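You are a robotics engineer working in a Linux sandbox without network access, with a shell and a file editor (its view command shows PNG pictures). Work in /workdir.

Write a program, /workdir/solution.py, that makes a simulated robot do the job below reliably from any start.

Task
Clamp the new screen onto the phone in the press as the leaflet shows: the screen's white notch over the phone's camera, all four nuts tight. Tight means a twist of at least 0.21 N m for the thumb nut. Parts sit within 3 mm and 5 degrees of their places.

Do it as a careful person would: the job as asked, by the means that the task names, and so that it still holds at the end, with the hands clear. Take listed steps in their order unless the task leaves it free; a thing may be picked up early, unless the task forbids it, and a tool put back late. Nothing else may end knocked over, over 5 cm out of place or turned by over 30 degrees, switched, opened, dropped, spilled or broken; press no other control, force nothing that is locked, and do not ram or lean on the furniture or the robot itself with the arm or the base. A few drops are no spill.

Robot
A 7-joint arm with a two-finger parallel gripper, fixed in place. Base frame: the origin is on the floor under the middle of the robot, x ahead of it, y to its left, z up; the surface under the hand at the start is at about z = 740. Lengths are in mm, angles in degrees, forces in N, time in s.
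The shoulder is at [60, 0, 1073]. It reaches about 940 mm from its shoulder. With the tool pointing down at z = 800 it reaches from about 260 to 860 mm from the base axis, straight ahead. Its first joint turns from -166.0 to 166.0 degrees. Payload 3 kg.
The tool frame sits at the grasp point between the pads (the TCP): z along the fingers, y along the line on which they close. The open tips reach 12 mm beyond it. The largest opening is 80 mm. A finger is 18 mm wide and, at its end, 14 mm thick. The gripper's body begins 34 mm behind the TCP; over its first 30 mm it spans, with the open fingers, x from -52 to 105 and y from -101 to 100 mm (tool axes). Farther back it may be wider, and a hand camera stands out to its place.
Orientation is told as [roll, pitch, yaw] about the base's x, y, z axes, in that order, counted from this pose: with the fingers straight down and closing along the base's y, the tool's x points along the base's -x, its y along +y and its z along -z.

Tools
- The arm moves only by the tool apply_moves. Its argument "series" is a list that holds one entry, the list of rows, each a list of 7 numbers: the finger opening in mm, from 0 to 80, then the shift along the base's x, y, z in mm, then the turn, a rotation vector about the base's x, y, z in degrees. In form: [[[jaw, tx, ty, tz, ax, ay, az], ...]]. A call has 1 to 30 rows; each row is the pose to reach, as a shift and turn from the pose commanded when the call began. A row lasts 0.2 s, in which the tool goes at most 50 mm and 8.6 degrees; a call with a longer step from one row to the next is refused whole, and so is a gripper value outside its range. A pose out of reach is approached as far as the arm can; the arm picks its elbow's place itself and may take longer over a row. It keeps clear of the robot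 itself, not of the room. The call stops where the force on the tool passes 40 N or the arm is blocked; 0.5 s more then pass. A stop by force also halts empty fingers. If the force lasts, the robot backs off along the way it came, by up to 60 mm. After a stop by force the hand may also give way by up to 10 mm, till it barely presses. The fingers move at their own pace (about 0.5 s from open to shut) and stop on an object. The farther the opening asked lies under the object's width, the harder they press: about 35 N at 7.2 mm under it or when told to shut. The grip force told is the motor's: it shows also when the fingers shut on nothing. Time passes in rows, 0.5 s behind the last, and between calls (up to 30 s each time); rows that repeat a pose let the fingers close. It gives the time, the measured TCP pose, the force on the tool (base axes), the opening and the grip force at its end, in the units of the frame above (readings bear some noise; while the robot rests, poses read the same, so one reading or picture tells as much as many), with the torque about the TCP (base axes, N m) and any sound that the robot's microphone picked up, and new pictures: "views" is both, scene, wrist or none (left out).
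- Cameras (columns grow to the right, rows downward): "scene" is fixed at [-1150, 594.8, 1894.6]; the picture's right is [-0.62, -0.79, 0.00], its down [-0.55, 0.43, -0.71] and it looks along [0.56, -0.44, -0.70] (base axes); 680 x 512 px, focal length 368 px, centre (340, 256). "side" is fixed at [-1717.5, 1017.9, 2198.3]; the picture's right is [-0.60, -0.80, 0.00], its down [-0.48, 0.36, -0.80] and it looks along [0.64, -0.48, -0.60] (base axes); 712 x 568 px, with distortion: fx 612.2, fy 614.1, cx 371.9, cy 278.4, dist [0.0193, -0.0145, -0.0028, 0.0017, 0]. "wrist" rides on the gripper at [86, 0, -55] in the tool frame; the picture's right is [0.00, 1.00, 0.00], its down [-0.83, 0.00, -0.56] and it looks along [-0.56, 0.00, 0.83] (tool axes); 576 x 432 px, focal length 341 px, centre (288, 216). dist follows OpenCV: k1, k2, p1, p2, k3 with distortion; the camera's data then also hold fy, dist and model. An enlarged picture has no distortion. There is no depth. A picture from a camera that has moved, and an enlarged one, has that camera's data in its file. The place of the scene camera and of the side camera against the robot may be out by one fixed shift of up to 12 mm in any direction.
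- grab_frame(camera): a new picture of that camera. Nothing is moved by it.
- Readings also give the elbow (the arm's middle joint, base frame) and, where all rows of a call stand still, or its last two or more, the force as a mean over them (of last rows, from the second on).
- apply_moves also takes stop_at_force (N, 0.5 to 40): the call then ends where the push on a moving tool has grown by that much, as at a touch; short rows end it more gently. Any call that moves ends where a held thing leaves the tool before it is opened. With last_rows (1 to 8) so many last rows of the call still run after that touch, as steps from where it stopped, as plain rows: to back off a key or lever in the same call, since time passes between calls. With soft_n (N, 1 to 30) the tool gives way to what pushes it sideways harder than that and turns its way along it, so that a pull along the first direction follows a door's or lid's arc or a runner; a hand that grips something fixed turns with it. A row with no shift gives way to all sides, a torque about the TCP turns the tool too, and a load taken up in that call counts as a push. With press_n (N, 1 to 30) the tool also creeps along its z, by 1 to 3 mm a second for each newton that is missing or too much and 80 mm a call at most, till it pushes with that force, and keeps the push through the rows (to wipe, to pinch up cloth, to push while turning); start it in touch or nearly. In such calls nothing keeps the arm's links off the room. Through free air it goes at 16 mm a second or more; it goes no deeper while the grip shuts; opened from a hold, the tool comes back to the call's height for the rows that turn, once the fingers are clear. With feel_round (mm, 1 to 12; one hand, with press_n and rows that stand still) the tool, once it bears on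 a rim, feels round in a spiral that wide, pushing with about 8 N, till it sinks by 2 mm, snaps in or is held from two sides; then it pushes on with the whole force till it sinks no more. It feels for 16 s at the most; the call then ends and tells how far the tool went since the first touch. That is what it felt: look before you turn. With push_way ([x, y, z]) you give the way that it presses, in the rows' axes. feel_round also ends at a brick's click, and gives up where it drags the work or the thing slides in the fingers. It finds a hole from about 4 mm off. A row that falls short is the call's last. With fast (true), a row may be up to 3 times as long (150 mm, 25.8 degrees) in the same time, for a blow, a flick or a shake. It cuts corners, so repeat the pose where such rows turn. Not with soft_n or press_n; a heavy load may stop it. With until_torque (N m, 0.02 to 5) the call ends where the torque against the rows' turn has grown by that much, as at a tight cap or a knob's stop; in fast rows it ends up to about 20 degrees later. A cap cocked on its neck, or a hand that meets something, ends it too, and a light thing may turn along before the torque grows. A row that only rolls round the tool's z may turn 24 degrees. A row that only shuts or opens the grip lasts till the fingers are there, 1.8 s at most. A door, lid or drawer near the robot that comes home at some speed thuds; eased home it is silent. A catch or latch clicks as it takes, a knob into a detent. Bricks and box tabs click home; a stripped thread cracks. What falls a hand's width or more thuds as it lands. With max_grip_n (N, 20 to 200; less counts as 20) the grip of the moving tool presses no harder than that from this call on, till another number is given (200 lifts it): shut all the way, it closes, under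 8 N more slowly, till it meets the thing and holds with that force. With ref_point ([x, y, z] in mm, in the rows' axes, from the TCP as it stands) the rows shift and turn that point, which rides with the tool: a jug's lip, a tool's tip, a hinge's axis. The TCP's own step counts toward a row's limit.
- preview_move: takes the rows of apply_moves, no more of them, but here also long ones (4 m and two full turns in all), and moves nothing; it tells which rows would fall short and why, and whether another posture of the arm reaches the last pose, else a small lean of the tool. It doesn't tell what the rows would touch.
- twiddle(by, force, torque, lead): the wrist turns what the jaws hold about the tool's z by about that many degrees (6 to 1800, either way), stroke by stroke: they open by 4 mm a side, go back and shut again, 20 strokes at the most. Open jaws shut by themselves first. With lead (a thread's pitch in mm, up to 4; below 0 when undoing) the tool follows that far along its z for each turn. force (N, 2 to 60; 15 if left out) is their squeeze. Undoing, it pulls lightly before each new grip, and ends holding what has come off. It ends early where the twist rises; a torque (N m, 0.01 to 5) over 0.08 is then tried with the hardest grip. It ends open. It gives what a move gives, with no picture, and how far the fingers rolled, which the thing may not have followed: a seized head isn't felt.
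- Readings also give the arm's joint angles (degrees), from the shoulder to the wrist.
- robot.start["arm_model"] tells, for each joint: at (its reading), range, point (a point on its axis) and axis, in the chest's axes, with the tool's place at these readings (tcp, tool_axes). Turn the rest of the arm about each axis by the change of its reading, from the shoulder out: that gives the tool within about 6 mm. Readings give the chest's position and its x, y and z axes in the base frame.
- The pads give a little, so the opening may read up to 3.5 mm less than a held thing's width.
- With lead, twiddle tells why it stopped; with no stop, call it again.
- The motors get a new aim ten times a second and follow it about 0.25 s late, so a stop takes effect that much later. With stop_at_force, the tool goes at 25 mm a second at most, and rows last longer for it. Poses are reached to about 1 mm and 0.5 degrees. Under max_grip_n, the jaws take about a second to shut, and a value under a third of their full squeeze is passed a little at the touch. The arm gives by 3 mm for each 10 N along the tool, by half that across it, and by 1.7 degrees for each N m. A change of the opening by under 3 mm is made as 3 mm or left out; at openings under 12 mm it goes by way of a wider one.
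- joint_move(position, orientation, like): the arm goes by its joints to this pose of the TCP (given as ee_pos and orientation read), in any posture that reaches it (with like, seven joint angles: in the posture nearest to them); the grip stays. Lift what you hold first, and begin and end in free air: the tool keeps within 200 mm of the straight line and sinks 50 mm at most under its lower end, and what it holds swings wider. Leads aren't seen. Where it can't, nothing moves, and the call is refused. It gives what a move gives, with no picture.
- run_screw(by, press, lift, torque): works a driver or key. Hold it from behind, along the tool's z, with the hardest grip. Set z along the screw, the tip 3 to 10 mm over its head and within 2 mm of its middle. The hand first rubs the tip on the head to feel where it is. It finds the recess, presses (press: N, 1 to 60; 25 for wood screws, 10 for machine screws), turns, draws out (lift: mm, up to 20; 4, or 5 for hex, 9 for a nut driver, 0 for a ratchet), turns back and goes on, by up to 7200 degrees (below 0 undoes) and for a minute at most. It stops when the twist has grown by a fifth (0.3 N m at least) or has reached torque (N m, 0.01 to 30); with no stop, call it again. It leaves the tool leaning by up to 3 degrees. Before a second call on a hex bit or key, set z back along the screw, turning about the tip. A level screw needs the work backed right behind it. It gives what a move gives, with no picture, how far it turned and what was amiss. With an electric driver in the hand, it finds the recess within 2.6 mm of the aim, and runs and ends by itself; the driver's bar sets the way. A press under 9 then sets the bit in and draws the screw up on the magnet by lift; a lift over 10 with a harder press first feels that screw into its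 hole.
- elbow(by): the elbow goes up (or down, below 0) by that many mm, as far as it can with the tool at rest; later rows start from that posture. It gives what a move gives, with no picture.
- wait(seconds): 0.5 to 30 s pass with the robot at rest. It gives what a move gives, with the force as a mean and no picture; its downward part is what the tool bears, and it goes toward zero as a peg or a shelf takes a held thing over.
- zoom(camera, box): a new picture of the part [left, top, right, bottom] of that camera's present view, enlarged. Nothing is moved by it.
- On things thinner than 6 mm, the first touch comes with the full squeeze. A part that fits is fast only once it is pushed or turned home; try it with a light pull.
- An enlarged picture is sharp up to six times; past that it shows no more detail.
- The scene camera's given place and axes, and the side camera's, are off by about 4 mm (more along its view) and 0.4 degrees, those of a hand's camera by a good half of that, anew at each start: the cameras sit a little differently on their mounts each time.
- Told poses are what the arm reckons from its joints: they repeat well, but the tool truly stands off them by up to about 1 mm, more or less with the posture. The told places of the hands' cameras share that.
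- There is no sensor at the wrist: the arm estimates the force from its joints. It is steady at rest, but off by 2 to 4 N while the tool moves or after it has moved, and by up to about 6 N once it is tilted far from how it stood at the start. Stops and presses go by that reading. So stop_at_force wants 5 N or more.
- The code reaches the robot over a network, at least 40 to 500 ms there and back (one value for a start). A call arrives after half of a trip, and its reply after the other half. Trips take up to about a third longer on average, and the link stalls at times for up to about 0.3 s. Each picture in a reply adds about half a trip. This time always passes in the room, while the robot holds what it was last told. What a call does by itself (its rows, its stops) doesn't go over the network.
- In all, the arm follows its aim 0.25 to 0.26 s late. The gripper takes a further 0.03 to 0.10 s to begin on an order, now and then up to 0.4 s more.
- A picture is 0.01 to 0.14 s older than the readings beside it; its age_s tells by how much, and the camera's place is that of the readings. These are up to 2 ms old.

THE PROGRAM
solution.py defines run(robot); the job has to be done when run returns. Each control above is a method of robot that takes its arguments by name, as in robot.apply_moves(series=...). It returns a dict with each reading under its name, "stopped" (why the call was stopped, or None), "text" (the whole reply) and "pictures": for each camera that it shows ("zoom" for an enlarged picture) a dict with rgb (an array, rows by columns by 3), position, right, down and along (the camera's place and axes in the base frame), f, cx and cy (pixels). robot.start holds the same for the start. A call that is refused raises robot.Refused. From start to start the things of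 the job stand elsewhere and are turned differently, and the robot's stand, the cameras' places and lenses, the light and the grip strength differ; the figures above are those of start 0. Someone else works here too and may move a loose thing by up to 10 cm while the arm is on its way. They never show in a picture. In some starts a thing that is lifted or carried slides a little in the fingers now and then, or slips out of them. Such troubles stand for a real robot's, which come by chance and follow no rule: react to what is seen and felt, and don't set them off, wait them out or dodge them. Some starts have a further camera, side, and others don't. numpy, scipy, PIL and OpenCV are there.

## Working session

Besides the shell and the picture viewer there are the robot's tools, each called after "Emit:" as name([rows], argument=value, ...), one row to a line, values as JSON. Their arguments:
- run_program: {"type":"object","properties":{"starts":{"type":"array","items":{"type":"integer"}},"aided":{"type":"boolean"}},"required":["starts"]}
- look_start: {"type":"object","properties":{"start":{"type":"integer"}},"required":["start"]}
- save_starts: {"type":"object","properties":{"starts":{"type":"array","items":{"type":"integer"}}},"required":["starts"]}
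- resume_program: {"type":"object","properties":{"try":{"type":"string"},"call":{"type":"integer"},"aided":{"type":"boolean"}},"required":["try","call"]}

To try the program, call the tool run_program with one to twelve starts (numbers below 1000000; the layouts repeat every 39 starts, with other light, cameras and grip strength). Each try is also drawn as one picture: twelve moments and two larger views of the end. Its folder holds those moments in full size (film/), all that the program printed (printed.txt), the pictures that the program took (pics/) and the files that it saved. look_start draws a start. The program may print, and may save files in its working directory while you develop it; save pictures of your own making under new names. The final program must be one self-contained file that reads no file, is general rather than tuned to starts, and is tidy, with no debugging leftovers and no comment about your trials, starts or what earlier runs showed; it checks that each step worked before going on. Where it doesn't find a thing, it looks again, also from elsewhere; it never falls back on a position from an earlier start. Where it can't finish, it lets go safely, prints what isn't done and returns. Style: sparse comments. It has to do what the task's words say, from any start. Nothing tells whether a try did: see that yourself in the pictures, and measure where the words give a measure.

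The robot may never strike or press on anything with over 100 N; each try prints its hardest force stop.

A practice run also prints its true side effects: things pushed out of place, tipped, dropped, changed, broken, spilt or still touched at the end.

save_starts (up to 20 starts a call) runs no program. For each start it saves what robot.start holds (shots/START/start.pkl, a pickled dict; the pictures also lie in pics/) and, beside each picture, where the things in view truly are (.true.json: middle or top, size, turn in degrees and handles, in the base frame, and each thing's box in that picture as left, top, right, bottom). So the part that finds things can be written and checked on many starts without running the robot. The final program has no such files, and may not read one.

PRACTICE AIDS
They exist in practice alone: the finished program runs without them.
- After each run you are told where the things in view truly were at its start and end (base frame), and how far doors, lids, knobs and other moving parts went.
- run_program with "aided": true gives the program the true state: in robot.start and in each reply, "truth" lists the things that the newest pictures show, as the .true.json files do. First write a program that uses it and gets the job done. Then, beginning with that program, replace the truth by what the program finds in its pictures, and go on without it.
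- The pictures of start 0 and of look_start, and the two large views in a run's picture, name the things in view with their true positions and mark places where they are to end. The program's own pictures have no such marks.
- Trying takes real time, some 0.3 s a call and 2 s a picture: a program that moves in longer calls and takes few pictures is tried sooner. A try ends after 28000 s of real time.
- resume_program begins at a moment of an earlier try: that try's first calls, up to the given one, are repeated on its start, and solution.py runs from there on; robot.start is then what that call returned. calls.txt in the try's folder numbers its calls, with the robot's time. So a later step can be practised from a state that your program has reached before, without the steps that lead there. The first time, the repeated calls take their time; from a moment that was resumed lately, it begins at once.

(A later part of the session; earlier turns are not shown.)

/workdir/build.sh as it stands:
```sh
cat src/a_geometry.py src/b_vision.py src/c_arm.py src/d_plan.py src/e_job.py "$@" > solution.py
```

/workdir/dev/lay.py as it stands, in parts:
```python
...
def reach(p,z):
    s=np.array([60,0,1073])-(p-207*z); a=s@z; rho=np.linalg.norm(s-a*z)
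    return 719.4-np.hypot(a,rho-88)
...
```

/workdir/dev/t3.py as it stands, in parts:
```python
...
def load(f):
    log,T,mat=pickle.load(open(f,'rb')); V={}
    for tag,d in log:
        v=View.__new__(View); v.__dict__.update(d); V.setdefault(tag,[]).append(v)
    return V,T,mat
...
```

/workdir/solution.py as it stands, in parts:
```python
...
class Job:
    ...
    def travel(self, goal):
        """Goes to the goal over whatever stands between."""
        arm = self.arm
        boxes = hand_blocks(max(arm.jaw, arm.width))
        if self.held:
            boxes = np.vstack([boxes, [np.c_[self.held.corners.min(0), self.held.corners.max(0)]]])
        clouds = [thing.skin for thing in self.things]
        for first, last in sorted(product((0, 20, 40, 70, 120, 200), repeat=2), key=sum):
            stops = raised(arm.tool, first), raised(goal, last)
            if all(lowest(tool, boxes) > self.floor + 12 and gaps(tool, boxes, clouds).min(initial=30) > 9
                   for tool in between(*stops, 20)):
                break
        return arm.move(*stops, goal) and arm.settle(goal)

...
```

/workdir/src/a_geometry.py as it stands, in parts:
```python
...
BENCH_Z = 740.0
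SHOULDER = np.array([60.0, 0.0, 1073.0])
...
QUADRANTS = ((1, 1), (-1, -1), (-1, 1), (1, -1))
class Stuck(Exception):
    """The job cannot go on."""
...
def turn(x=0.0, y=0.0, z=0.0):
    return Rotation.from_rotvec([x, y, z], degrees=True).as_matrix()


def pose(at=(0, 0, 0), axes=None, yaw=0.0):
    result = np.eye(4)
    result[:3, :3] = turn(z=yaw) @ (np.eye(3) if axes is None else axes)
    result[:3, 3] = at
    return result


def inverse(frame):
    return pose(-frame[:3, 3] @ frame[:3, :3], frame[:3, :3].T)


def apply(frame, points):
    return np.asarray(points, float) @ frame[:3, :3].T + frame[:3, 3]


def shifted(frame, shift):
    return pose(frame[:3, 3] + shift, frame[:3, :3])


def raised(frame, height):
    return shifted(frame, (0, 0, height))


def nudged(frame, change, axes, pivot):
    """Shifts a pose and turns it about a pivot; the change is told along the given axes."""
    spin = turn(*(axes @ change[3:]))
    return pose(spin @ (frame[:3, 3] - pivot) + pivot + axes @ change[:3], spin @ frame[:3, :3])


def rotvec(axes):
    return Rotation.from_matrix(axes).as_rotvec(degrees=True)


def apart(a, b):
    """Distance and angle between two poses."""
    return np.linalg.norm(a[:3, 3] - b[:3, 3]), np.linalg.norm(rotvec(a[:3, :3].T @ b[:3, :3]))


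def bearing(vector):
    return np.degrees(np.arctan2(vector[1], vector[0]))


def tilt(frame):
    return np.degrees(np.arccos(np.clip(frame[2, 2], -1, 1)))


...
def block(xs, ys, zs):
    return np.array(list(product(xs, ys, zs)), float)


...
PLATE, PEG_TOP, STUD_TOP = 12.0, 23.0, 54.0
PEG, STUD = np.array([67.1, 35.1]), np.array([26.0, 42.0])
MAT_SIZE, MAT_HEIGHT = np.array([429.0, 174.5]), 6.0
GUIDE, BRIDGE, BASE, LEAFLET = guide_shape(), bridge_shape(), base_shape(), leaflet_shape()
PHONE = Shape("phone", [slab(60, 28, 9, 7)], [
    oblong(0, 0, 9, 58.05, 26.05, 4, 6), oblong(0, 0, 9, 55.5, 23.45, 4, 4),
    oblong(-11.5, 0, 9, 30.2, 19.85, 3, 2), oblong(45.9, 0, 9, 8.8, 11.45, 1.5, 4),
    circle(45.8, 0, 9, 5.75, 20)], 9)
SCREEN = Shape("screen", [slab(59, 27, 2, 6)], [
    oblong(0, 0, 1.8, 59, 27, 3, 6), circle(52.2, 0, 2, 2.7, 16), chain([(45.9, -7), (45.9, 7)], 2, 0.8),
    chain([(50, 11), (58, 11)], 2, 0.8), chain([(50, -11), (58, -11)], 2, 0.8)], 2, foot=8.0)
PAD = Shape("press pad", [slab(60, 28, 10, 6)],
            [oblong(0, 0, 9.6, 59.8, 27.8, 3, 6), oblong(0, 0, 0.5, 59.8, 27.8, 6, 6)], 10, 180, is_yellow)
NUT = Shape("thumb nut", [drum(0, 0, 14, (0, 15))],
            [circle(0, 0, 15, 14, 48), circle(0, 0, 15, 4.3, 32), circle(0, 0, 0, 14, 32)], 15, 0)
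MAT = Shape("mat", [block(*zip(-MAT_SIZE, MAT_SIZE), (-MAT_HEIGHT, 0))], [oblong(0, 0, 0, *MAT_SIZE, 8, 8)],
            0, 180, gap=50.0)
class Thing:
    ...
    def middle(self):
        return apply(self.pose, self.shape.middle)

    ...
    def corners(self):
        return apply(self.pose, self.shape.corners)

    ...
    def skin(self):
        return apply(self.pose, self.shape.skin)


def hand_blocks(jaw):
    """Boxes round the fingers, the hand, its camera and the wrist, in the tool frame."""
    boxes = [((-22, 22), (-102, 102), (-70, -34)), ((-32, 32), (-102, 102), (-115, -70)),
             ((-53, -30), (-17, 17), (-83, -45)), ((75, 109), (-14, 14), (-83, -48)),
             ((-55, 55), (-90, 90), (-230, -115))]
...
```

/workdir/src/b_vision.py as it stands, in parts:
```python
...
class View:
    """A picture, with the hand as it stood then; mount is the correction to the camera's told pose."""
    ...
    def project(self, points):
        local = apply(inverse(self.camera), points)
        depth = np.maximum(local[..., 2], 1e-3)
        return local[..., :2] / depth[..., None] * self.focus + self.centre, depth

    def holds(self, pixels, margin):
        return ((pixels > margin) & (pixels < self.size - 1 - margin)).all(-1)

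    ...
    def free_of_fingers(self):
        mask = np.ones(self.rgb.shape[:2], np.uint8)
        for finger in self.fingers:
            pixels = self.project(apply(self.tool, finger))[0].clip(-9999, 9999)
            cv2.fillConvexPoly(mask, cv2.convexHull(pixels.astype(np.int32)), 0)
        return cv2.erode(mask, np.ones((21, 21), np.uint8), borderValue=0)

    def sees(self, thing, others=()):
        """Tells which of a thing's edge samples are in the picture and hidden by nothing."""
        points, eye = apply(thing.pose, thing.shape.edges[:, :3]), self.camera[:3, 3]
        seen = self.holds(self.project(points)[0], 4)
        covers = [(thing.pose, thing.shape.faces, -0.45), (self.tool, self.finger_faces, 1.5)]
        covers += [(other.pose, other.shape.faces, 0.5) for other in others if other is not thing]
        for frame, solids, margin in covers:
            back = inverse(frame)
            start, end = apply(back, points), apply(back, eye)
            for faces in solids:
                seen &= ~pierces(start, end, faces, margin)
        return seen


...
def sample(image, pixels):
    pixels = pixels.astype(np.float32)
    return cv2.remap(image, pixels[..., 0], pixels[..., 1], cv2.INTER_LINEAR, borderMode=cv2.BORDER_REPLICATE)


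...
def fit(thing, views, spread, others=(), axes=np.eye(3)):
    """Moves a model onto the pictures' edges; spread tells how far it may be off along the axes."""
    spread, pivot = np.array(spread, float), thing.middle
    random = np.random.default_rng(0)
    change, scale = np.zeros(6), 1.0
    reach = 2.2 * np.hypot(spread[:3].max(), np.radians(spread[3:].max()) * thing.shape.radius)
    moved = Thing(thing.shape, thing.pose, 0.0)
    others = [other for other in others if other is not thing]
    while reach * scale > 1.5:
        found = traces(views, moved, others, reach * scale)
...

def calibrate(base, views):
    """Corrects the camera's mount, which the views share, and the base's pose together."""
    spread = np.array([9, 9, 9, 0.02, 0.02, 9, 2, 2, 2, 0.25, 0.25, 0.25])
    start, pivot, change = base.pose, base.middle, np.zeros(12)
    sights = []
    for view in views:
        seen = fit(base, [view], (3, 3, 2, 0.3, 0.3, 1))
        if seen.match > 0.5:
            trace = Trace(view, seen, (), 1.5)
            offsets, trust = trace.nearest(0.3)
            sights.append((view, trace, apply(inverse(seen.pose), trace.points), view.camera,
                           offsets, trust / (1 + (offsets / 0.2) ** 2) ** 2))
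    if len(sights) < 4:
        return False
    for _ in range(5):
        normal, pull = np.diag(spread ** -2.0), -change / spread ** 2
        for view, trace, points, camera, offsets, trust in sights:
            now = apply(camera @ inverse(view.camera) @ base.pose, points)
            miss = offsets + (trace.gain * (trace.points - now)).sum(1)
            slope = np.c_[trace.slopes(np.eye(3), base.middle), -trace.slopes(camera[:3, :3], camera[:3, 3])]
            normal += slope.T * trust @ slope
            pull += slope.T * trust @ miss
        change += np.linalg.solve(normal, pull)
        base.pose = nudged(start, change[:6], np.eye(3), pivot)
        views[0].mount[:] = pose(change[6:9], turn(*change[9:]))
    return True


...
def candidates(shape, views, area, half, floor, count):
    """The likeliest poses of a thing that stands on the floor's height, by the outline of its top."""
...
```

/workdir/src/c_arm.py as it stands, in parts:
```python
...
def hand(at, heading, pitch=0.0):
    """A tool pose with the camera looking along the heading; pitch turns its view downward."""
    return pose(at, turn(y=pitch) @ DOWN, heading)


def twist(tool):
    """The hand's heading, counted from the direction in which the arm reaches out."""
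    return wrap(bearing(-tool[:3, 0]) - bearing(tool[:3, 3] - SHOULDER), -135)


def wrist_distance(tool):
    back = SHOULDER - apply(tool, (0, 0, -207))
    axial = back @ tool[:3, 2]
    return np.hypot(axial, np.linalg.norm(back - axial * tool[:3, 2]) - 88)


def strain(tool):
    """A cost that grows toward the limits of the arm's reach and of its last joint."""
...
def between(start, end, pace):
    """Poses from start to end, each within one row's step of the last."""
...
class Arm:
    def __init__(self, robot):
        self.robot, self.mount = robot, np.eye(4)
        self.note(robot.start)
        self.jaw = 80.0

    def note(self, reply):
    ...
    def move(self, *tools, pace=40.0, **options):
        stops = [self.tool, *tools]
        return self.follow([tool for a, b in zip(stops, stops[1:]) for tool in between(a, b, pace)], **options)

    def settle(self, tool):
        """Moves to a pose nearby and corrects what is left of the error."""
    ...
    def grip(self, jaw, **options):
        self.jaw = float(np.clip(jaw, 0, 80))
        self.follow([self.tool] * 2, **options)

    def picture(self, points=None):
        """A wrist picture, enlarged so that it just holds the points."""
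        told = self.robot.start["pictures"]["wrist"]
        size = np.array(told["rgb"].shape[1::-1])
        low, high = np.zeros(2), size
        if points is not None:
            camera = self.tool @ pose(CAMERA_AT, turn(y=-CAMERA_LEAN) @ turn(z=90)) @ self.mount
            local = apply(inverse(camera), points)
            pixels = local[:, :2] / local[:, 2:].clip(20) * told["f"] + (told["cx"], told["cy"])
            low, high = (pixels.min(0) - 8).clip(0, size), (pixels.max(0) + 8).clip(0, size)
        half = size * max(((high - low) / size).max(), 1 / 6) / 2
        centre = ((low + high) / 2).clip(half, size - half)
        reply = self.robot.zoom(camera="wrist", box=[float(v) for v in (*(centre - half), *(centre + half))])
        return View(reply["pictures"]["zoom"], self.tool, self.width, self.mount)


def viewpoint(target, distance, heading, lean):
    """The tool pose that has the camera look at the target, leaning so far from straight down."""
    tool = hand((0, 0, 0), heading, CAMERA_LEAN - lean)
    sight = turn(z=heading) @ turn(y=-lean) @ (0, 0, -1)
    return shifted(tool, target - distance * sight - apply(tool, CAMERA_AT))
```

View /workdir/tmp/m.png

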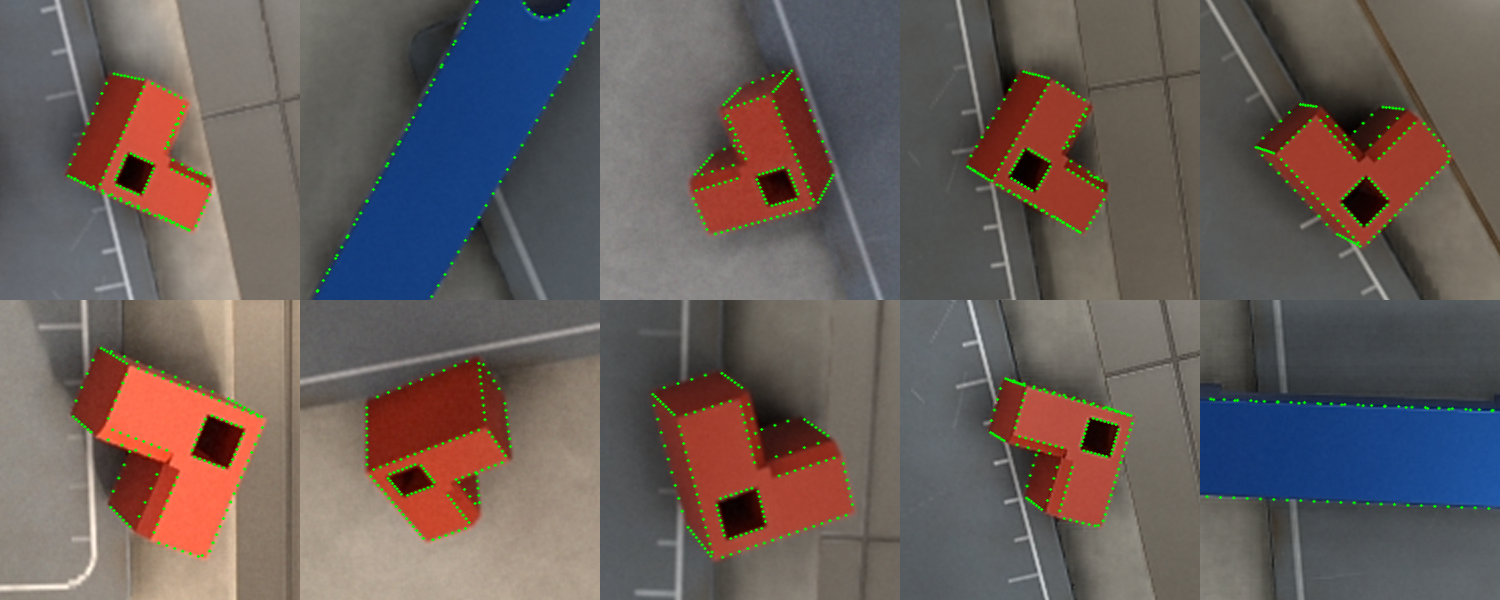

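```bash
cd /workdir; python3 - <<'E'
import re
p='src/b_vision.py'; s=open(p).read()
s=s.replace('''    def sees(self, thing, others=()):''','''    def shows(self, thing):
        pixels = self.project(thing.corners)[0]
        return self.holds(pixels, 0).all() and sample(self.free_of_fingers(), pixels[None]).all()

    def sees(self, thing, others=()):''')
s=s.replace('''def calibrate(base, views):''','''def recognise(guess, views, others):
    """Fits a part near a guess; it may also lie the other way round, or lean on something."""
    shape, spread = guess.shape, (3, 3, 1.5, 1.5, 1.5, 4)
    frames = [guess.pose, guess.pose @ pose(yaw=180)] if shape in (PHONE, SCREEN) else [guess.pose]
    level = best_of(fit(Thing(shape, frame), views, spread, others) for frame in frames)
    if not 0.35 < level.match < 0.9:
        return level
    lean = np.degrees(np.arctan(6 / shape.radius))
    frames = [nudged(level.pose, np.r_[0, 0, -1, turn(z=way) @ (lean, 0, 0)], np.eye(3), level.middle)
              for way in range(0, 360, 60)]
    leaning = best_of(fit(Thing(shape, frame), views, (4, 4, 3, *[lean / 2.5] * 3), others) for frame in frames)
    return leaning if leaning.match > max(level.match + 0.07, 0.78) else level


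def best_of(things):
    return max(things, key=lambda thing: thing.match, default=None)


def calibrate(base, views):''')
open(p,'w').write(s)
p='src/a_geometry.py'; s=open(p).read()
s=s.replace('''        return apply(self.pose, self.shape.skin)
''','''        return apply(self.pose, self.shape.skin)

    def overlaps(self, other):
        cores = np.vstack([(solid + solid.mean(0)) / 2 for solid in self.shape.solids])
        points = apply(inverse(other.pose) @ self.pose, cores)
        return any(((points @ faces[:, :3].T + faces[:, 3]).max(1) < 1).any() for faces in other.shape.faces)
''')
open(p,'w').write(s)
E
cat > src/d_plan.py <<'E'


# Planning

Grasp = namedtuple("Grasp", "tool width cost")

# For each part: where the fingertips go, the hand's heading there, and the width between them.
PINCHES = {
    GUIDE: [((0, 6.5, 6), 90, 26), ((6.5, 0, 6), 0, 26)],
    PHONE: [((x, 0, 1.8), 0, 56) for x in (0, -7, 7, -25, 25)],
    SCREEN: [((x, 0, -2.5), 0, 54) for x in (0, -7, 7, -25, 25)],
    PAD: [((x, 0, 2.5), 0, 56) for x in (0, -7, 7, -25, 25)],
    BRIDGE: [((x, 0, 23.8), 0, 22) for x in (0, -14, 14)],
    NUT: [((0, 0, 4), heading, 28) for heading in range(0, 180, 20)],
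}
# Nothing is known of the room beyond the mat's ends, so the hand keeps within these.
FENCES = np.array(list(product((-605, 605), range(-400, 500, 20), range(0, 650, 20))), float)
REGRASP_COST = 9.0


def pinch(tips, heading, pitch):
    return hand(np.add(tips, (0, 0, 9 * np.sin(np.radians(abs(pitch))))), heading, pitch) @ pose((0, 0, -12))


def grasps(shape):
    """Ways to hold a part, with the tool's pose in the part's frame."""
    for (tips, heading, width), flip, pitch, spare in product(PINCHES[shape], (0, 180), range(-32, 33, 8), (0, 2.4)):
        cost = abs(pitch) / 10 + spare * 0.8 + (0 if shape is GUIDE else abs(tips[0]) / 7)
        yield Grasp(pinch(np.add(tips, (0, 0, spare)), heading + flip, pitch), width, cost)


def lowest(tool, boxes):
    return tool[2, 3] + (boxes * tool[2, :3, None]).min(2).sum(1).min()


def landing(frame, tool):
    """The tool's pose for letting go of a part at the frame, with the fingertips above its foot."""
    return raised(frame @ tool, max(0.3, 0.9 - lowest(tool, hand_blocks(0)[5:])))


class Space:
    """What the hand has to keep clear of."""

    def __init__(self, mat, things):
        self.floor = mat.pose[2, 3]
        self.clouds = [apply(mat.pose, FENCES)] + [thing.skin for thing in things]
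        self.bounds = np.array([(cloud.min(0), cloud.max(0)) for cloud in self.clouds])

    def gaps(self, frame, boxes):
        """The distance from boxes in the frame to each thing, up to 30 mm."""
        low, high, back = boxes[:, :, 0], boxes[:, :, 1], inverse(frame)
        first, last = low.min(0) - 30, high.max(0) + 30
        extent = apply(frame, block(*zip(first, last)))
        found = np.full(len(self.clouds), 30.0)
        for k in np.flatnonzero(((self.bounds[:, 0] < extent.max(0)) & (self.bounds[:, 1] > extent.min(0))).all(1)):
            points = apply(back, self.clouds[k])
            points = points[((points > first) & (points < last)).all(1), None]
            found[k] = np.sqrt((np.maximum(low - points, points - high).clip(0) ** 2).sum(2).min(initial=900))
        return found

    def cost(self, tool, jaw):
        """Grows as the hand comes near to things or to the limits of the arm."""
        boxes, cost = hand_blocks(jaw), strain(tool)
        if cost == np.inf or lowest(tool, boxes[5:]) < self.floor + 0.5 or lowest(tool, boxes[:5]) < self.floor + 6:
            return np.inf
        fingers, body = self.gaps(tool, boxes[5:]), self.gaps(tool, boxes[:5])
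        if fingers.min() < 0.4 or body.min() < 3:
            return np.inf
        return cost + ((6 - fingers).clip(0) ** 2).sum() / 8 + ((12 - body).clip(0) ** 2).sum() / 20

    def taking(self, tool, width):
        """The cost of closing round a part, and the best opening for it."""
        return min((self.cost(tool, width + spare) + 12 / spare, width + spare) for spare in (14, 8, 4))

    def seating(self, shape, tool, width, seats):
        """The cost of the best seat for a part that is held so, and that seat's number."""
        if shape is NUT and tilt(tool) < 177:
            return np.inf, 0
        return min((self.cost(landing(seat, tool), width + 6), k) for k, seat in enumerate(seats))

    def room_for(self, thing):
        box = np.c_[thing.shape.corners.min(0), thing.shape.corners.max(0)]
        return self.gaps(thing.pose, box[None]).min()
E
cat > src/e_job.py <<'E'


# The job

KIT = {GUIDE: 4, PHONE: 1, SCREEN: 1, PAD: 1, BRIDGE: 2, NUT: 4}
# The height on the base at which each part meets what guides it.
RIMS = {GUIDE: PEG_TOP, PHONE: 32, SCREEN: 32, PAD: 32, BRIDGE: STUD_TOP, NUT: STUD_TOP}
FIXED = 1e-3


class Mishap(Exception):
    """A step did not work and is to be tried again."""


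class Job:
    def __init__(self, robot):
        self.robot, self.arm = robot, Arm(robot)
        self.mat = self.leaflet = self.base = None
        self.loose = []
        self.built = []  # posed in the base's frame
        self.held, self.held_width = None, 0.0  # posed in the tool frame

    @property
    def press(self):
        built = [Thing(part.shape, self.base.pose @ part.pose) for part in self.built]
        return [self.base] + built if self.base else []

    def others(self, *but):
        return [thing for thing in [self.leaflet] + self.press + self.loose if thing not in but]

    def space(self, *but):
        return Space(self.mat, self.others(*but))

    def missing(self, shape):
        return KIT[shape] - sum(thing.shape is shape for thing in self.loose + self.built + [self.held] if thing)

    # Moving and looking

    def travel(self, goal):
        """Goes to the goal over whatever stands between."""
        arm, space = self.arm, self.space()
        boxes = hand_blocks(max(arm.jaw, arm.width))
        if self.held:
            boxes = np.vstack([boxes, [np.c_[self.held.corners.min(0), self.held.corners.max(0)]]])
        for first, last in sorted(product((0, 20, 40, 70, 120, 200), repeat=2), key=sum):
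            stops = raised(arm.tool, first), raised(goal, last)
            if all(lowest(tool, boxes) > space.floor + 12 and space.gaps(tool, boxes).min() > 7
                   for tool in between(*stops, 20)):
                break
        else:
            stops = [raised(tool, max(0, space.floor + 300 - tool[2, 3])) for tool in (arm.tool, goal)]
        arrived = arm.move(*stops, goal) and arm.settle(goal)
        self.check_hold()
        if not arrived:
            raise Mishap("the hand did not get where it was sent")

    def look(self, target, distance, points=None, lean=15, heading=None):
        """Takes a picture of the target from a place that is free and in reach."""
        space, options = self.space(), []
        wanted = bearing(-self.arm.tool[:3, 0]) if heading is None else heading
        for swing, slant, scale in product(range(-180, 180, 20), range(-20, 31, 10), (1, 0.85)):
            tool = viewpoint(target, distance * scale, wanted + swing, lean + slant)
            cost = 3 * strain(tool) + abs(swing) / (90 if heading is None else 30) + abs(slant) / 15 + 5 * (1 - scale)
            options.append((cost, tool))
        for cost, tool in sorted(options, key=lambda option: option[0]):
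            if cost < np.inf and space.gaps(tool, hand_blocks(80)).min() > 25:
                if not self.held:
                    self.arm.jaw = 80.0
                self.travel(tool)
                break
        return self.arm.picture(points)

    def scan(self, distance=480, lean=10):
        """Pictures of the whole mat."""
        stations = [-330, -110, 110, 330]
        if apply(inverse(self.mat.pose), self.arm.tool[:3, 3])[0] > 0:
            stations.reverse()
        return [self.look(apply(self.mat.pose, (x, 0, 0)), distance,
                          apply(self.mat.pose, block((x - 160, x + 160), (-230, 230), (0,))),
                          lean, bearing(self.mat.pose[:3, 1])) for x in stations]

    # Finding things

    def survey(self):
        """Finds the mat, the leaflet, the base and the parts, and calibrates the camera on the base."""
        for mat in self.likely_mats():
            self.set_mat(mat)
            poster = self.look(apply(self.mat.pose, (0, 260, 90)), 500, None, 35, bearing(self.mat.pose[:3, 1]))
            views = self.scan()
            mat = best_of(candidates(MAT, views + [poster], self.mat.pose, (160, 60), mat.pose[2, 3], 1)) or mat
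            self.set_mat(fit(mat, views, (5, 5, FIXED, FIXED, FIXED, 0.7)))
            if self.find_base(views, self.mat.pose, MAT_SIZE):
                break
        else:
            raise Stuck("the press was not found")
        guesses = [self.mat.pose @ pose((x, y, -MAT_HEIGHT), yaw=yaw)
                   for x, y, yaw in product((-100, -35, 30, 95), (200, 220, 240), (-6, 0, 6))]
        leaflet = best_of(fit(Thing(LEAFLET, guess), [poster], (20, 10, FIXED, 0.3, FIXED, 3),
                              axes=self.mat.pose[:3, :3]) for guess in guesses)
        if leaflet.match > 0.5:
            self.leaflet = leaflet
        self.calibrate_camera()
        self.find_parts(views, self.mat.pose, MAT_SIZE + 70)

    def likely_mats(self):
        arm, top = self.arm, BENCH_Z + MAT_HEIGHT
        pictures = self.robot.start["pictures"]
        views = [View(pictures[name], arm.tool, arm.width) for name in ("scene", "wrist")]
        area, start = pose((*arm.tool[:2, 3], 0)), raised(arm.tool, 80)
        yield from candidates(MAT, views, area, (480, 480), top, 1)
        for swing in (-40, 40, 120):
            arm.move(hand(start[:3, 3], bearing(start[:3, 3] - SHOULDER) + swing))
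            views.append(arm.picture())
        yield from candidates(MAT, views, area, (480, 480), top, 2)

    def set_mat(self, mat):
        """Takes the mat with its y axis away from the robot, and the leaflet as close behind it."""
        if mat.pose[:3, 1] @ (mat.middle - SHOULDER) < 0:
            mat.pose = mat.pose @ pose(yaw=180)
        self.mat, self.leaflet = mat, Thing(LEAFLET, mat.pose @ pose((0, 200, -MAT_HEIGHT)))

    def find_base(self, views, area, half):
        guesses = candidates(BASE, views, area, half, self.mat.pose[2, 3], 3)
        if self.base:
            for guess in guesses:
                if guess.pose[:3, 0] @ self.base.pose[:3, 0] < 0:
                    guess.pose = guess.pose @ pose(yaw=180)
            guesses.append(self.base)
        base = best_of(self.fit_base(guess, views) for guess in guesses)
        if base and base.match > 0.58:
            self.base = base
        return base is self.base and base is not None

    def fit_base(self, guess, views):
        covers = [Thing(part.shape, guess.pose @ part.pose) for part in self.built]
        if self.held:
            covers.append(Thing(self.held.shape, self.arm.tool @ self.held.pose))
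        return fit(guess, views, (3, 3, 1, FIXED, FIXED, 2), covers)

    def calibrate_camera(self):
        for _ in range(3):
            out = bearing(self.base.middle - SHOULDER)
            views = [self.look(self.base.middle, distance, self.base.corners, lean, out + swing)
                     for swing, lean, distance in ((-60, 10, 300), (-30, 38, 230), (30, 12, 230), (75, 38, 300), (120, 15, 280))]
            if calibrate(self.base, views):
                self.mat.pose[2, 3] = self.base.pose[2, 3]
                return
            self.relocate_base()
        raise Stuck("the camera could not be calibrated")

    def relocate_base(self):
        if not (self.find_base([self.look(self.base.middle, 380)], self.base.pose, (130, 130))
                or self.find_base(self.scan(), self.mat.pose, MAT_SIZE)):
            raise Stuck("the press was lost from sight")

    def find_parts(self, views, area, half):
        """Renews what is known of the loose parts, as far as the pictures show them."""
        guesses = [thing for thing in self.loose if any(view.shows(thing) for view in views)]
        self.loose = [thing for thing in self.loose if thing not in guesses]
        for shape, count in KIT.items():
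            count -= sum(part.shape is shape for part in self.built)
            if count:
                guesses += candidates(shape, views, area, half, self.mat.pose[2, 3], count + 2)
        press = self.press
        found = [recognise(guess, views, press) for guess in guesses if any(view.shows(guess) for view in views)]
        for thing in sorted(found, key=lambda thing: -thing.match):
            if (thing.match > (0.65 if self.missing(thing.shape) > 0 else 0.85)
                    and not any(thing.overlaps(other) or other.overlaps(thing) for other in self.others())):
                self.loose.append(thing)
        note('parts', self.loose)

    def find(self, shape):
        """A loose part of this kind, freshly seen with what lies round it."""
        wider = iter([(480, 10), (400, 30)])
        for _ in range(8):
            known = [thing for thing in self.loose if thing.shape is shape]
            if not known:
                views = self.scan(*next(wider, (420, 0)))
                self.find_base(views, self.mat.pose, MAT_SIZE)
                self.find_parts(views, self.mat.pose, MAT_SIZE + 70)
                continue
            thing = min(known, key=lambda thing: np.linalg.norm(thing.middle - self.base.middle))
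            view = self.look(thing.middle, 290)
            if view.shows(self.base):
                self.find_base([view], self.base.pose, (130, 130))
            self.find_parts([view], pose(thing.middle), (170, 170))
            if thing in self.loose:
                self.loose.remove(thing)
            known = [thing for thing in self.loose if thing.shape is shape and view.shows(thing)]
            if known:
                return min(known, key=lambda other: np.linalg.norm(other.middle - thing.middle))
        raise Stuck(f"no {shape.name} was found")

    # Handling parts

    def check_hold(self):
        if self.held and self.arm.width < self.held_width - 5:
            name, self.held = self.held.shape.name, None
            raise Mishap(f"the {name} slipped out of the fingers")

    def seat_costs(self, shape, seats, space):
        """Each grasp with the cost of seating the part from it."""
        placed = [self.base.pose @ seat for seat in seats]
        return [(grasp, grasp.cost + space.seating(shape, grasp.tool, grasp.width, placed)[0]) for grasp in grasps(shape)]

    def fetch(self, shape, seats):
        thing = self.find(shape)
        space = self.space(thing)
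        options = self.seat_costs(shape, seats, space)
        by_regrasp = min(cost for _, cost in options) + REGRASP_COST
        best = np.inf, None, None
        for grasp, cost in options:
            cost = min(cost, grasp.cost + by_regrasp)
            if cost < best[0]:
                extra, opening = space.taking(thing.pose @ grasp.tool, grasp.width)
                best = min(best, (cost + extra, grasp, opening), key=lambda option: option[0])
        note('plan', thing, best, by_regrasp)
        if best[0] == np.inf:
            raise Stuck(f"there is no way to take the {shape.name}")
        self.take(thing, *best[1:])
        self.loose.remove(thing)
        self.held, self.held_width = Thing(shape, inverse(self.arm.tool) @ thing.pose), self.arm.width
        self.arm.move(raised(self.arm.tool, 15), pace=10.0)
        self.check_hold()

    def take(self, thing, grasp, opening):
        """Closes the fingers on a loose part."""
        arm = self.arm

        def above(height):
            tool = thing.pose @ grasp.tool
            return shifted(tool, height * ((0, 0, 1) - tool[2, 1] * tool[:3, 1]))

        arm.jaw = opening
        self.travel(above(50))
        seen = recognise(thing, [arm.picture(thing.corners)], self.others(thing))
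        note('hover', seen, thing)
        distance, angle = apart(seen.pose, thing.pose)
        if seen.match < 0.6 or distance > 7 or angle > 12:
            raise Mishap(f"the {thing.shape.name} is not where it was")
        thing.pose = seen.pose
        if arm.settle(above(thing.shape.height + 5)):
            arm.move(above(0), stop_at_force=10)
        note('down', above(0))
        if apart(arm.tool, above(0))[0] > 2.5:
            arm.move(above(50))
            raise Mishap(f"the fingers did not get round the {thing.shape.name}")
        arm.grip(0)
        note('gripped', above(0))
        if not -4 < arm.width - grasp.width < 3:
            arm.grip(opening)
            arm.move(above(50))
            raise Mishap(f"the fingers missed the {thing.shape.name}")

    def measure_hold(self):
        """Sees how the part lies in the fingers."""
        arm = self.arm
        guess = Thing(self.held.shape, arm.tool @ self.held.pose)
        view = arm.picture(guess.corners)
        seen = best_of(fit(guess, [view], spread, axes=arm.tool[:3, :3])
                       for spread in ((1.5, 1, 1.5, 1, 2, 1), (4, 1, 4, 1, 10, 2)))
        note('held', seen, guess)
        if seen.match > 0.5:
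            self.held.pose = inverse(arm.tool) @ seen.pose
        return seen.match > 0.5

    def let_go(self):
        self.arm.grip(self.held_width + 7)
        self.held = None
        self.arm.move(raised(self.arm.tool, 55), pace=20.0)

    def park(self, seats):
        """Lays the held part down on a free spot of the mat, for a better grip."""
        arm, shape, space = self.arm, self.held.shape, self.space()
        self.measure_hold()
        tool = inverse(self.held.pose)
        spots = [Thing(shape, self.mat.pose @ pose((x, y, 0), yaw=yaw))
                 for x, y, yaw in product(range(-360, 361, 30), range(-120, 121, 30), range(0, 360, 30))]
        spots.sort(key=lambda spot: 40 * strain(spot.pose @ tool) + np.linalg.norm(spot.middle - arm.tool[:3, 3]) / 5)
        options = sorted(self.seat_costs(shape, seats, space), key=lambda option: option[1])[:6]
        for margin, spot in product((25, 8), spots):
            if (space.room_for(spot) > margin and space.cost(landing(spot.pose, tool), self.held_width + 7) < 60 / margin
                    and any(space.taking(spot.pose @ grasp.tool, grasp.width)[0] < 60 / margin for grasp, _ in options)):
                break
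        else:
            raise Stuck(f"there is no free spot for the {shape.name}")
        note('park', spot, spot)
        self.travel(raised(landing(spot.pose, tool), 20))
        self.measure_hold()
        arm.move(landing(spot.pose, inverse(self.held.pose)), stop_at_force=10)
        self.loose.append(spot)
        self.let_go()

    def insert(self, seat):
        """Lowers the held part onto its seat."""
        arm, shape = self.arm, self.held.shape

        def at(height):
            return raised(self.base.pose @ seat @ inverse(self.held.pose), height - seat[2, 3])

        self.travel(at(STUD_TOP + 10))
        self.measure_hold()
        base = self.fit_base(self.base, [arm.picture(self.base.corners)])
        note('base', base, self.base)
        if base.match < 0.58:
            self.relocate_base()
            raise Mishap("the press is not where it was")
        self.base = base
        goal = landing(base.pose @ seat, inverse(self.held.pose))
        if arm.settle(at(RIMS[shape] + 3)):
            arm.move(goal, stop_at_force=10)
        note('seated', goal)
        self.check_hold()
        if arm.tool[2, 3] > goal[2, 3] + 2:
            arm.move(at(STUD_TOP + 10))
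            raise Mishap(f"the {shape.name} did not go in")

    def confirm(self, shape, seat):
        part = Thing(shape, self.base.pose @ seat)
        seen = fit(part, [self.arm.picture(part.corners)], (2, 2, 2, 3, 3, 3), self.press)
        note('check', seen, part)
        self.built.append(Thing(shape, seat))

    def install(self, shape, seats):
        """Brings a part of this kind to one of the seats that are still free."""
        seats = [seat for seat in seats if not any(
            part.shape is shape and apart(part.pose, seat)[0] < 20 for part in self.built)]
        for _ in range(12):
            try:
                if not self.held:
                    self.fetch(shape, seats)
                space = self.space()
                cost, number = space.seating(shape, inverse(self.held.pose), self.held_width,
                                             [self.base.pose @ seat for seat in seats])
                if cost > min(cost for _, cost in self.seat_costs(shape, seats, space)) + REGRASP_COST + 2:
                    self.park(seats)
                    continue
                self.insert(seats[number])
                if shape is NUT:
                    return
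                self.let_go()
                self.confirm(shape, seats[number])
                return
            except Mishap as mishap:
                print(f"Trying again: {mishap}.")
        raise Stuck(f"the {shape.name} could not be put in its place")

    def build(self):
        for _ in range(4):
            self.install(GUIDE, [pose((*(PEG - 6.5) * way, PLATE), yaw=bearing(way) - 45) for way in QUADRANTS])
        self.install(PHONE, [pose((0, 0, PLATE), yaw=yaw) for yaw in (0, 180)])
        self.install(SCREEN, [raised(self.built[-1].pose, PHONE.height)])
        self.install(PAD, [raised(self.built[-1].pose, SCREEN.height) @ pose(yaw=yaw) for yaw in (0, 180)])
        for _ in range(2):
            self.install(BRIDGE, [pose((x, 0, PLATE + 0.5), yaw=yaw) for x in (-STUD[0], STUD[0]) for yaw in (90, -90)])
        self.install(NUT, [pose((*STUD * way, STUD_TOP + 1), yaw=yaw) for way in QUADRANTS for yaw in range(0, 360, 40)])
E
cat > dev/hooks.py <<'E'


import pickle, time, builtins
np.set_printoptions(precision=2, suppress=True, legacy='1.25')
JOB = None
LOG = open('log.txt', 'w', buffering=1)
def log(*a): builtins.print(*a, file=LOG)
def print(*a):
    log('!!', *a); builtins.print(f"[{JOB.arm.reply['t']}]", *a)
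def note(tag, a=None, b=None, c=None):
    arm = JOB.arm; t = arm.reply['t']
    if tag == 'parts':
        log(f"{t} parts:", ' '.join(f"{x.shape.name.split()[-1]}{x.middle.round().astype(int).tolist()}{x.match:.2f}" + (f"/{tilt(x.pose):.0f}" if tilt(x.pose) > 3 else '') for x in a))
    elif tag == 'plan':
        g = b[1]
        log(f"{t} PLAN {a.shape.name} cost {b[0]:.1f} regrasp {c:.1f}", *(() if g is None else ('tips', apply(g.tool, (0, 0, 12)), 'pitch', round(180 - tilt(g.tool)), 'open', b[2], 'twist', round(twist(a.pose @ g.tool)), 'wd', round(wrist_distance(a.pose @ g.tool)))))
    elif tag == 'text':
        log(f"{t}", a)
    elif b is None:
        log(f"{t}   {tag}: off", arm.tool[:3, 3] - a[:3, 3], rotvec(arm.tool[:3, :3] @ a[:3, :3].T), 'F', arm.reply['force'], 'w', arm.width, arm.reply['grasp_force'], 'q7', arm.reply['joint angles'][6], (arm.reply['stopped'] or '')[:70])
    else:
        log(f"{t}   {tag}: match {a.match:.2f} at", a.middle, 'moved', a.middle - b.middle, rotvec(a.pose[:3, :3] @ b.pose[:3, :3].T))

SHAPES = {s.name: s for s in (GUIDE, PHONE, SCREEN, PAD, BRIDGE, NUT, BASE, MAT, LEAFLET)}
def save_state(job, name):
    f = lambda x: x and (x.shape.name, x.pose, x.match)
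    pickle.dump(dict(mat=f(job.mat), leaflet=f(job.leaflet), base=f(job.base), held=f(job.held), held_width=job.held_width,
                     loose=list(map(f, job.loose)), built=list(map(f, job.built)), mount=job.arm.mount, jaw=job.arm.jaw, lens=job.arm.lens, t=job.arm.reply['t']), open(name, 'wb'))
    log('saved', name, job.arm.reply['t'])
def load_state(robot, name):
    global JOB
    d = pickle.load(open(name, 'rb')); g = lambda x: x and Thing(SHAPES[x[0]], x[1], x[2])
    robot.start['pictures'] = {'wrist': dict(rgb=np.zeros((432, 576, 3)), f=d['lens'][1], cx=288, cy=216)}
    JOB = job = Job(robot)
    job.mat, job.leaflet, job.base, job.held = (g(d[k]) for k in ('mat', 'leaflet', 'base', 'held'))
    job.loose, job.built, job.held_width = list(map(g, d['loose'])), list(map(g, d['built'])), d['held_width']
    job.arm.mount[:] = d['mount']; job.arm.jaw = d['jaw']
    return job
_init, _install = Job.__init__, Job.install
def init(self, robot):
    global JOB
    JOB = self; _init(self, robot)
def install(self, shape, seats):
    save_state(self, f'state{len(self.built)}.pkl'); return _install(self, shape, seats)
Job.__init__, Job.install = init, install
E
cat > dev/h3.py <<'E'

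def run(robot):
    job = Job(robot); t = time.time()
    job.survey(); log(job.arm.mount[:3, 3], job.base.pose[:3, 3])
    job.build()
    save_state(job, 'nut.pkl'); print('cpu', time.process_time(), time.time() - t)
E
python3 - <<'E'
p='/workdir/src/c_arm.py'; s=open(p).read()
s=s.replace('''        self.robot, self.mount = robot, np.eye(4)
        self.note(robot.start)
        self.jaw = 80.0
''','''        wrist = robot.start["pictures"]["wrist"]
        self.robot, self.mount, self.jaw = robot, np.eye(4), 80.0
        self.lens = np.array(wrist["rgb"].shape[1::-1]), wrist["f"]
        self.note(robot.start)
''')
s=s.replace('''        told = self.robot.start["pictures"]["wrist"]
        size = np.array(told["rgb"].shape[1::-1])
''','''        size, focus = self.lens
''')
s=s.replace('''* told["f"] + (told["cx"], told["cy"])''','''* focus + size / 2''')
open(p,'w').write(s)
E
sh build.sh dev/hooks.py dev/h3.py; python3 -c "import solution"; rm -f log.txt
```

```text
(no output)
```

Emit:
run_program(starts=[3])

```text
start 3: the program ran to its end; ended at 520 s after 407 calls; force stops 0; side effects: sp nut3 is still touched; picture: runs/010_start3/film.png
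truly, at the start (base frame, mm): press base middle [469.0, 23.0, 773.0], turned -89.0 degrees; corner guide middle [310.0, 310.0, 756.0], turned -65.0 degrees; corner guide middle [405.0, 404.0, 756.0], turned -175.0 degrees; corner guide middle [441.0, 484.0, 756.0], turned 85.0 degrees; corner guide middle [350.0, 159.0, 756.0], turned -16.0 degrees; screenless phone middle [597.0, 74.0, 750.0], turned -84.0 degrees; new screen middle [480.0, 278.0, 755.0], turned -90.0 degrees; rubber press pad middle [367.0, -161.0, 751.0], turned -110.0 degrees; clamp bridge middle [322.0, -30.0, 762.0], turned -23.0 degrees; clamp bridge middle [503.0, -196.0, 762.0], turned 4.0 degrees; thumb nut middle [414.0, -337.0, 753.0], turned -90.0 degrees; thumb nut middle [550.0, -271.0, 753.0], turned 36.0 degrees; thumb nut middle [575.0, -323.0, 753.0], turned -10.0 degrees; thumb nut middle [389.0, -261.0, 753.0], turned -68.0 degrees; grey work mat middle [481.0, 63.0, 747.0], turned -90.0 degrees; screen press leaflet middle [803.0, 110.0, 873.0], turned -93.0 degrees
truly, at the end (base frame, mm): press base middle [469.0, 23.0, 773.0], turned -89.0 degrees; corner guide middle [499.0, -37.0, 768.0], turned -89.0 degrees; corner guide middle [441.0, -38.0, 768.0], turned -179.0 degrees; corner guide middle [439.0, 83.0, 768.0], turned 91.0 degrees; corner guide middle [497.0, 84.0, 768.0], turned 2.0 degrees; screenless phone middle [470.0, 23.0, 762.0], turned -89.0 degrees; new screen middle [469.0, 23.0, 768.0], turned -89.0 degrees; rubber press pad middle [468.0, 22.0, 774.0], turned -89.0 degrees; clamp bridge middle [469.0, -2.0, 774.0], turned -89.0 degrees; clamp bridge middle [468.0, 48.0, 774.0], turned 91.0 degrees; thumb nut middle [414.0, -337.0, 753.0], turned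 -90.0 degrees; thumb nut middle [550.0, -271.0, 753.0], turned 36.0 degrees; thumb nut middle [575.0, -323.0, 753.0], turned -10.0 degrees; thumb nut middle [426.0, 48.0, 810.0], turned -28.0 degrees; grey work mat middle [481.0, 63.0, 747.0], turned -90.0 degrees; screen press leaflet middle [803.0, 110.0, 873.0], turned -93.0 degrees
[104.3] Trying again: the corner guide did not go in.
[150.9] Trying again: the corner guide did not go in.
[178.0] Trying again: the corner guide is not where it was.
[374.6] Trying again: the hand did not get where it was sent.
[451.6] Trying again: the clamp bridge did not go in.
[462.0] Trying again: the clamp bridge did not go in.
[472.4] Trying again: the clamp bridge did not go in.
[520.4] cpu 76.168976266 539.653341293335
```

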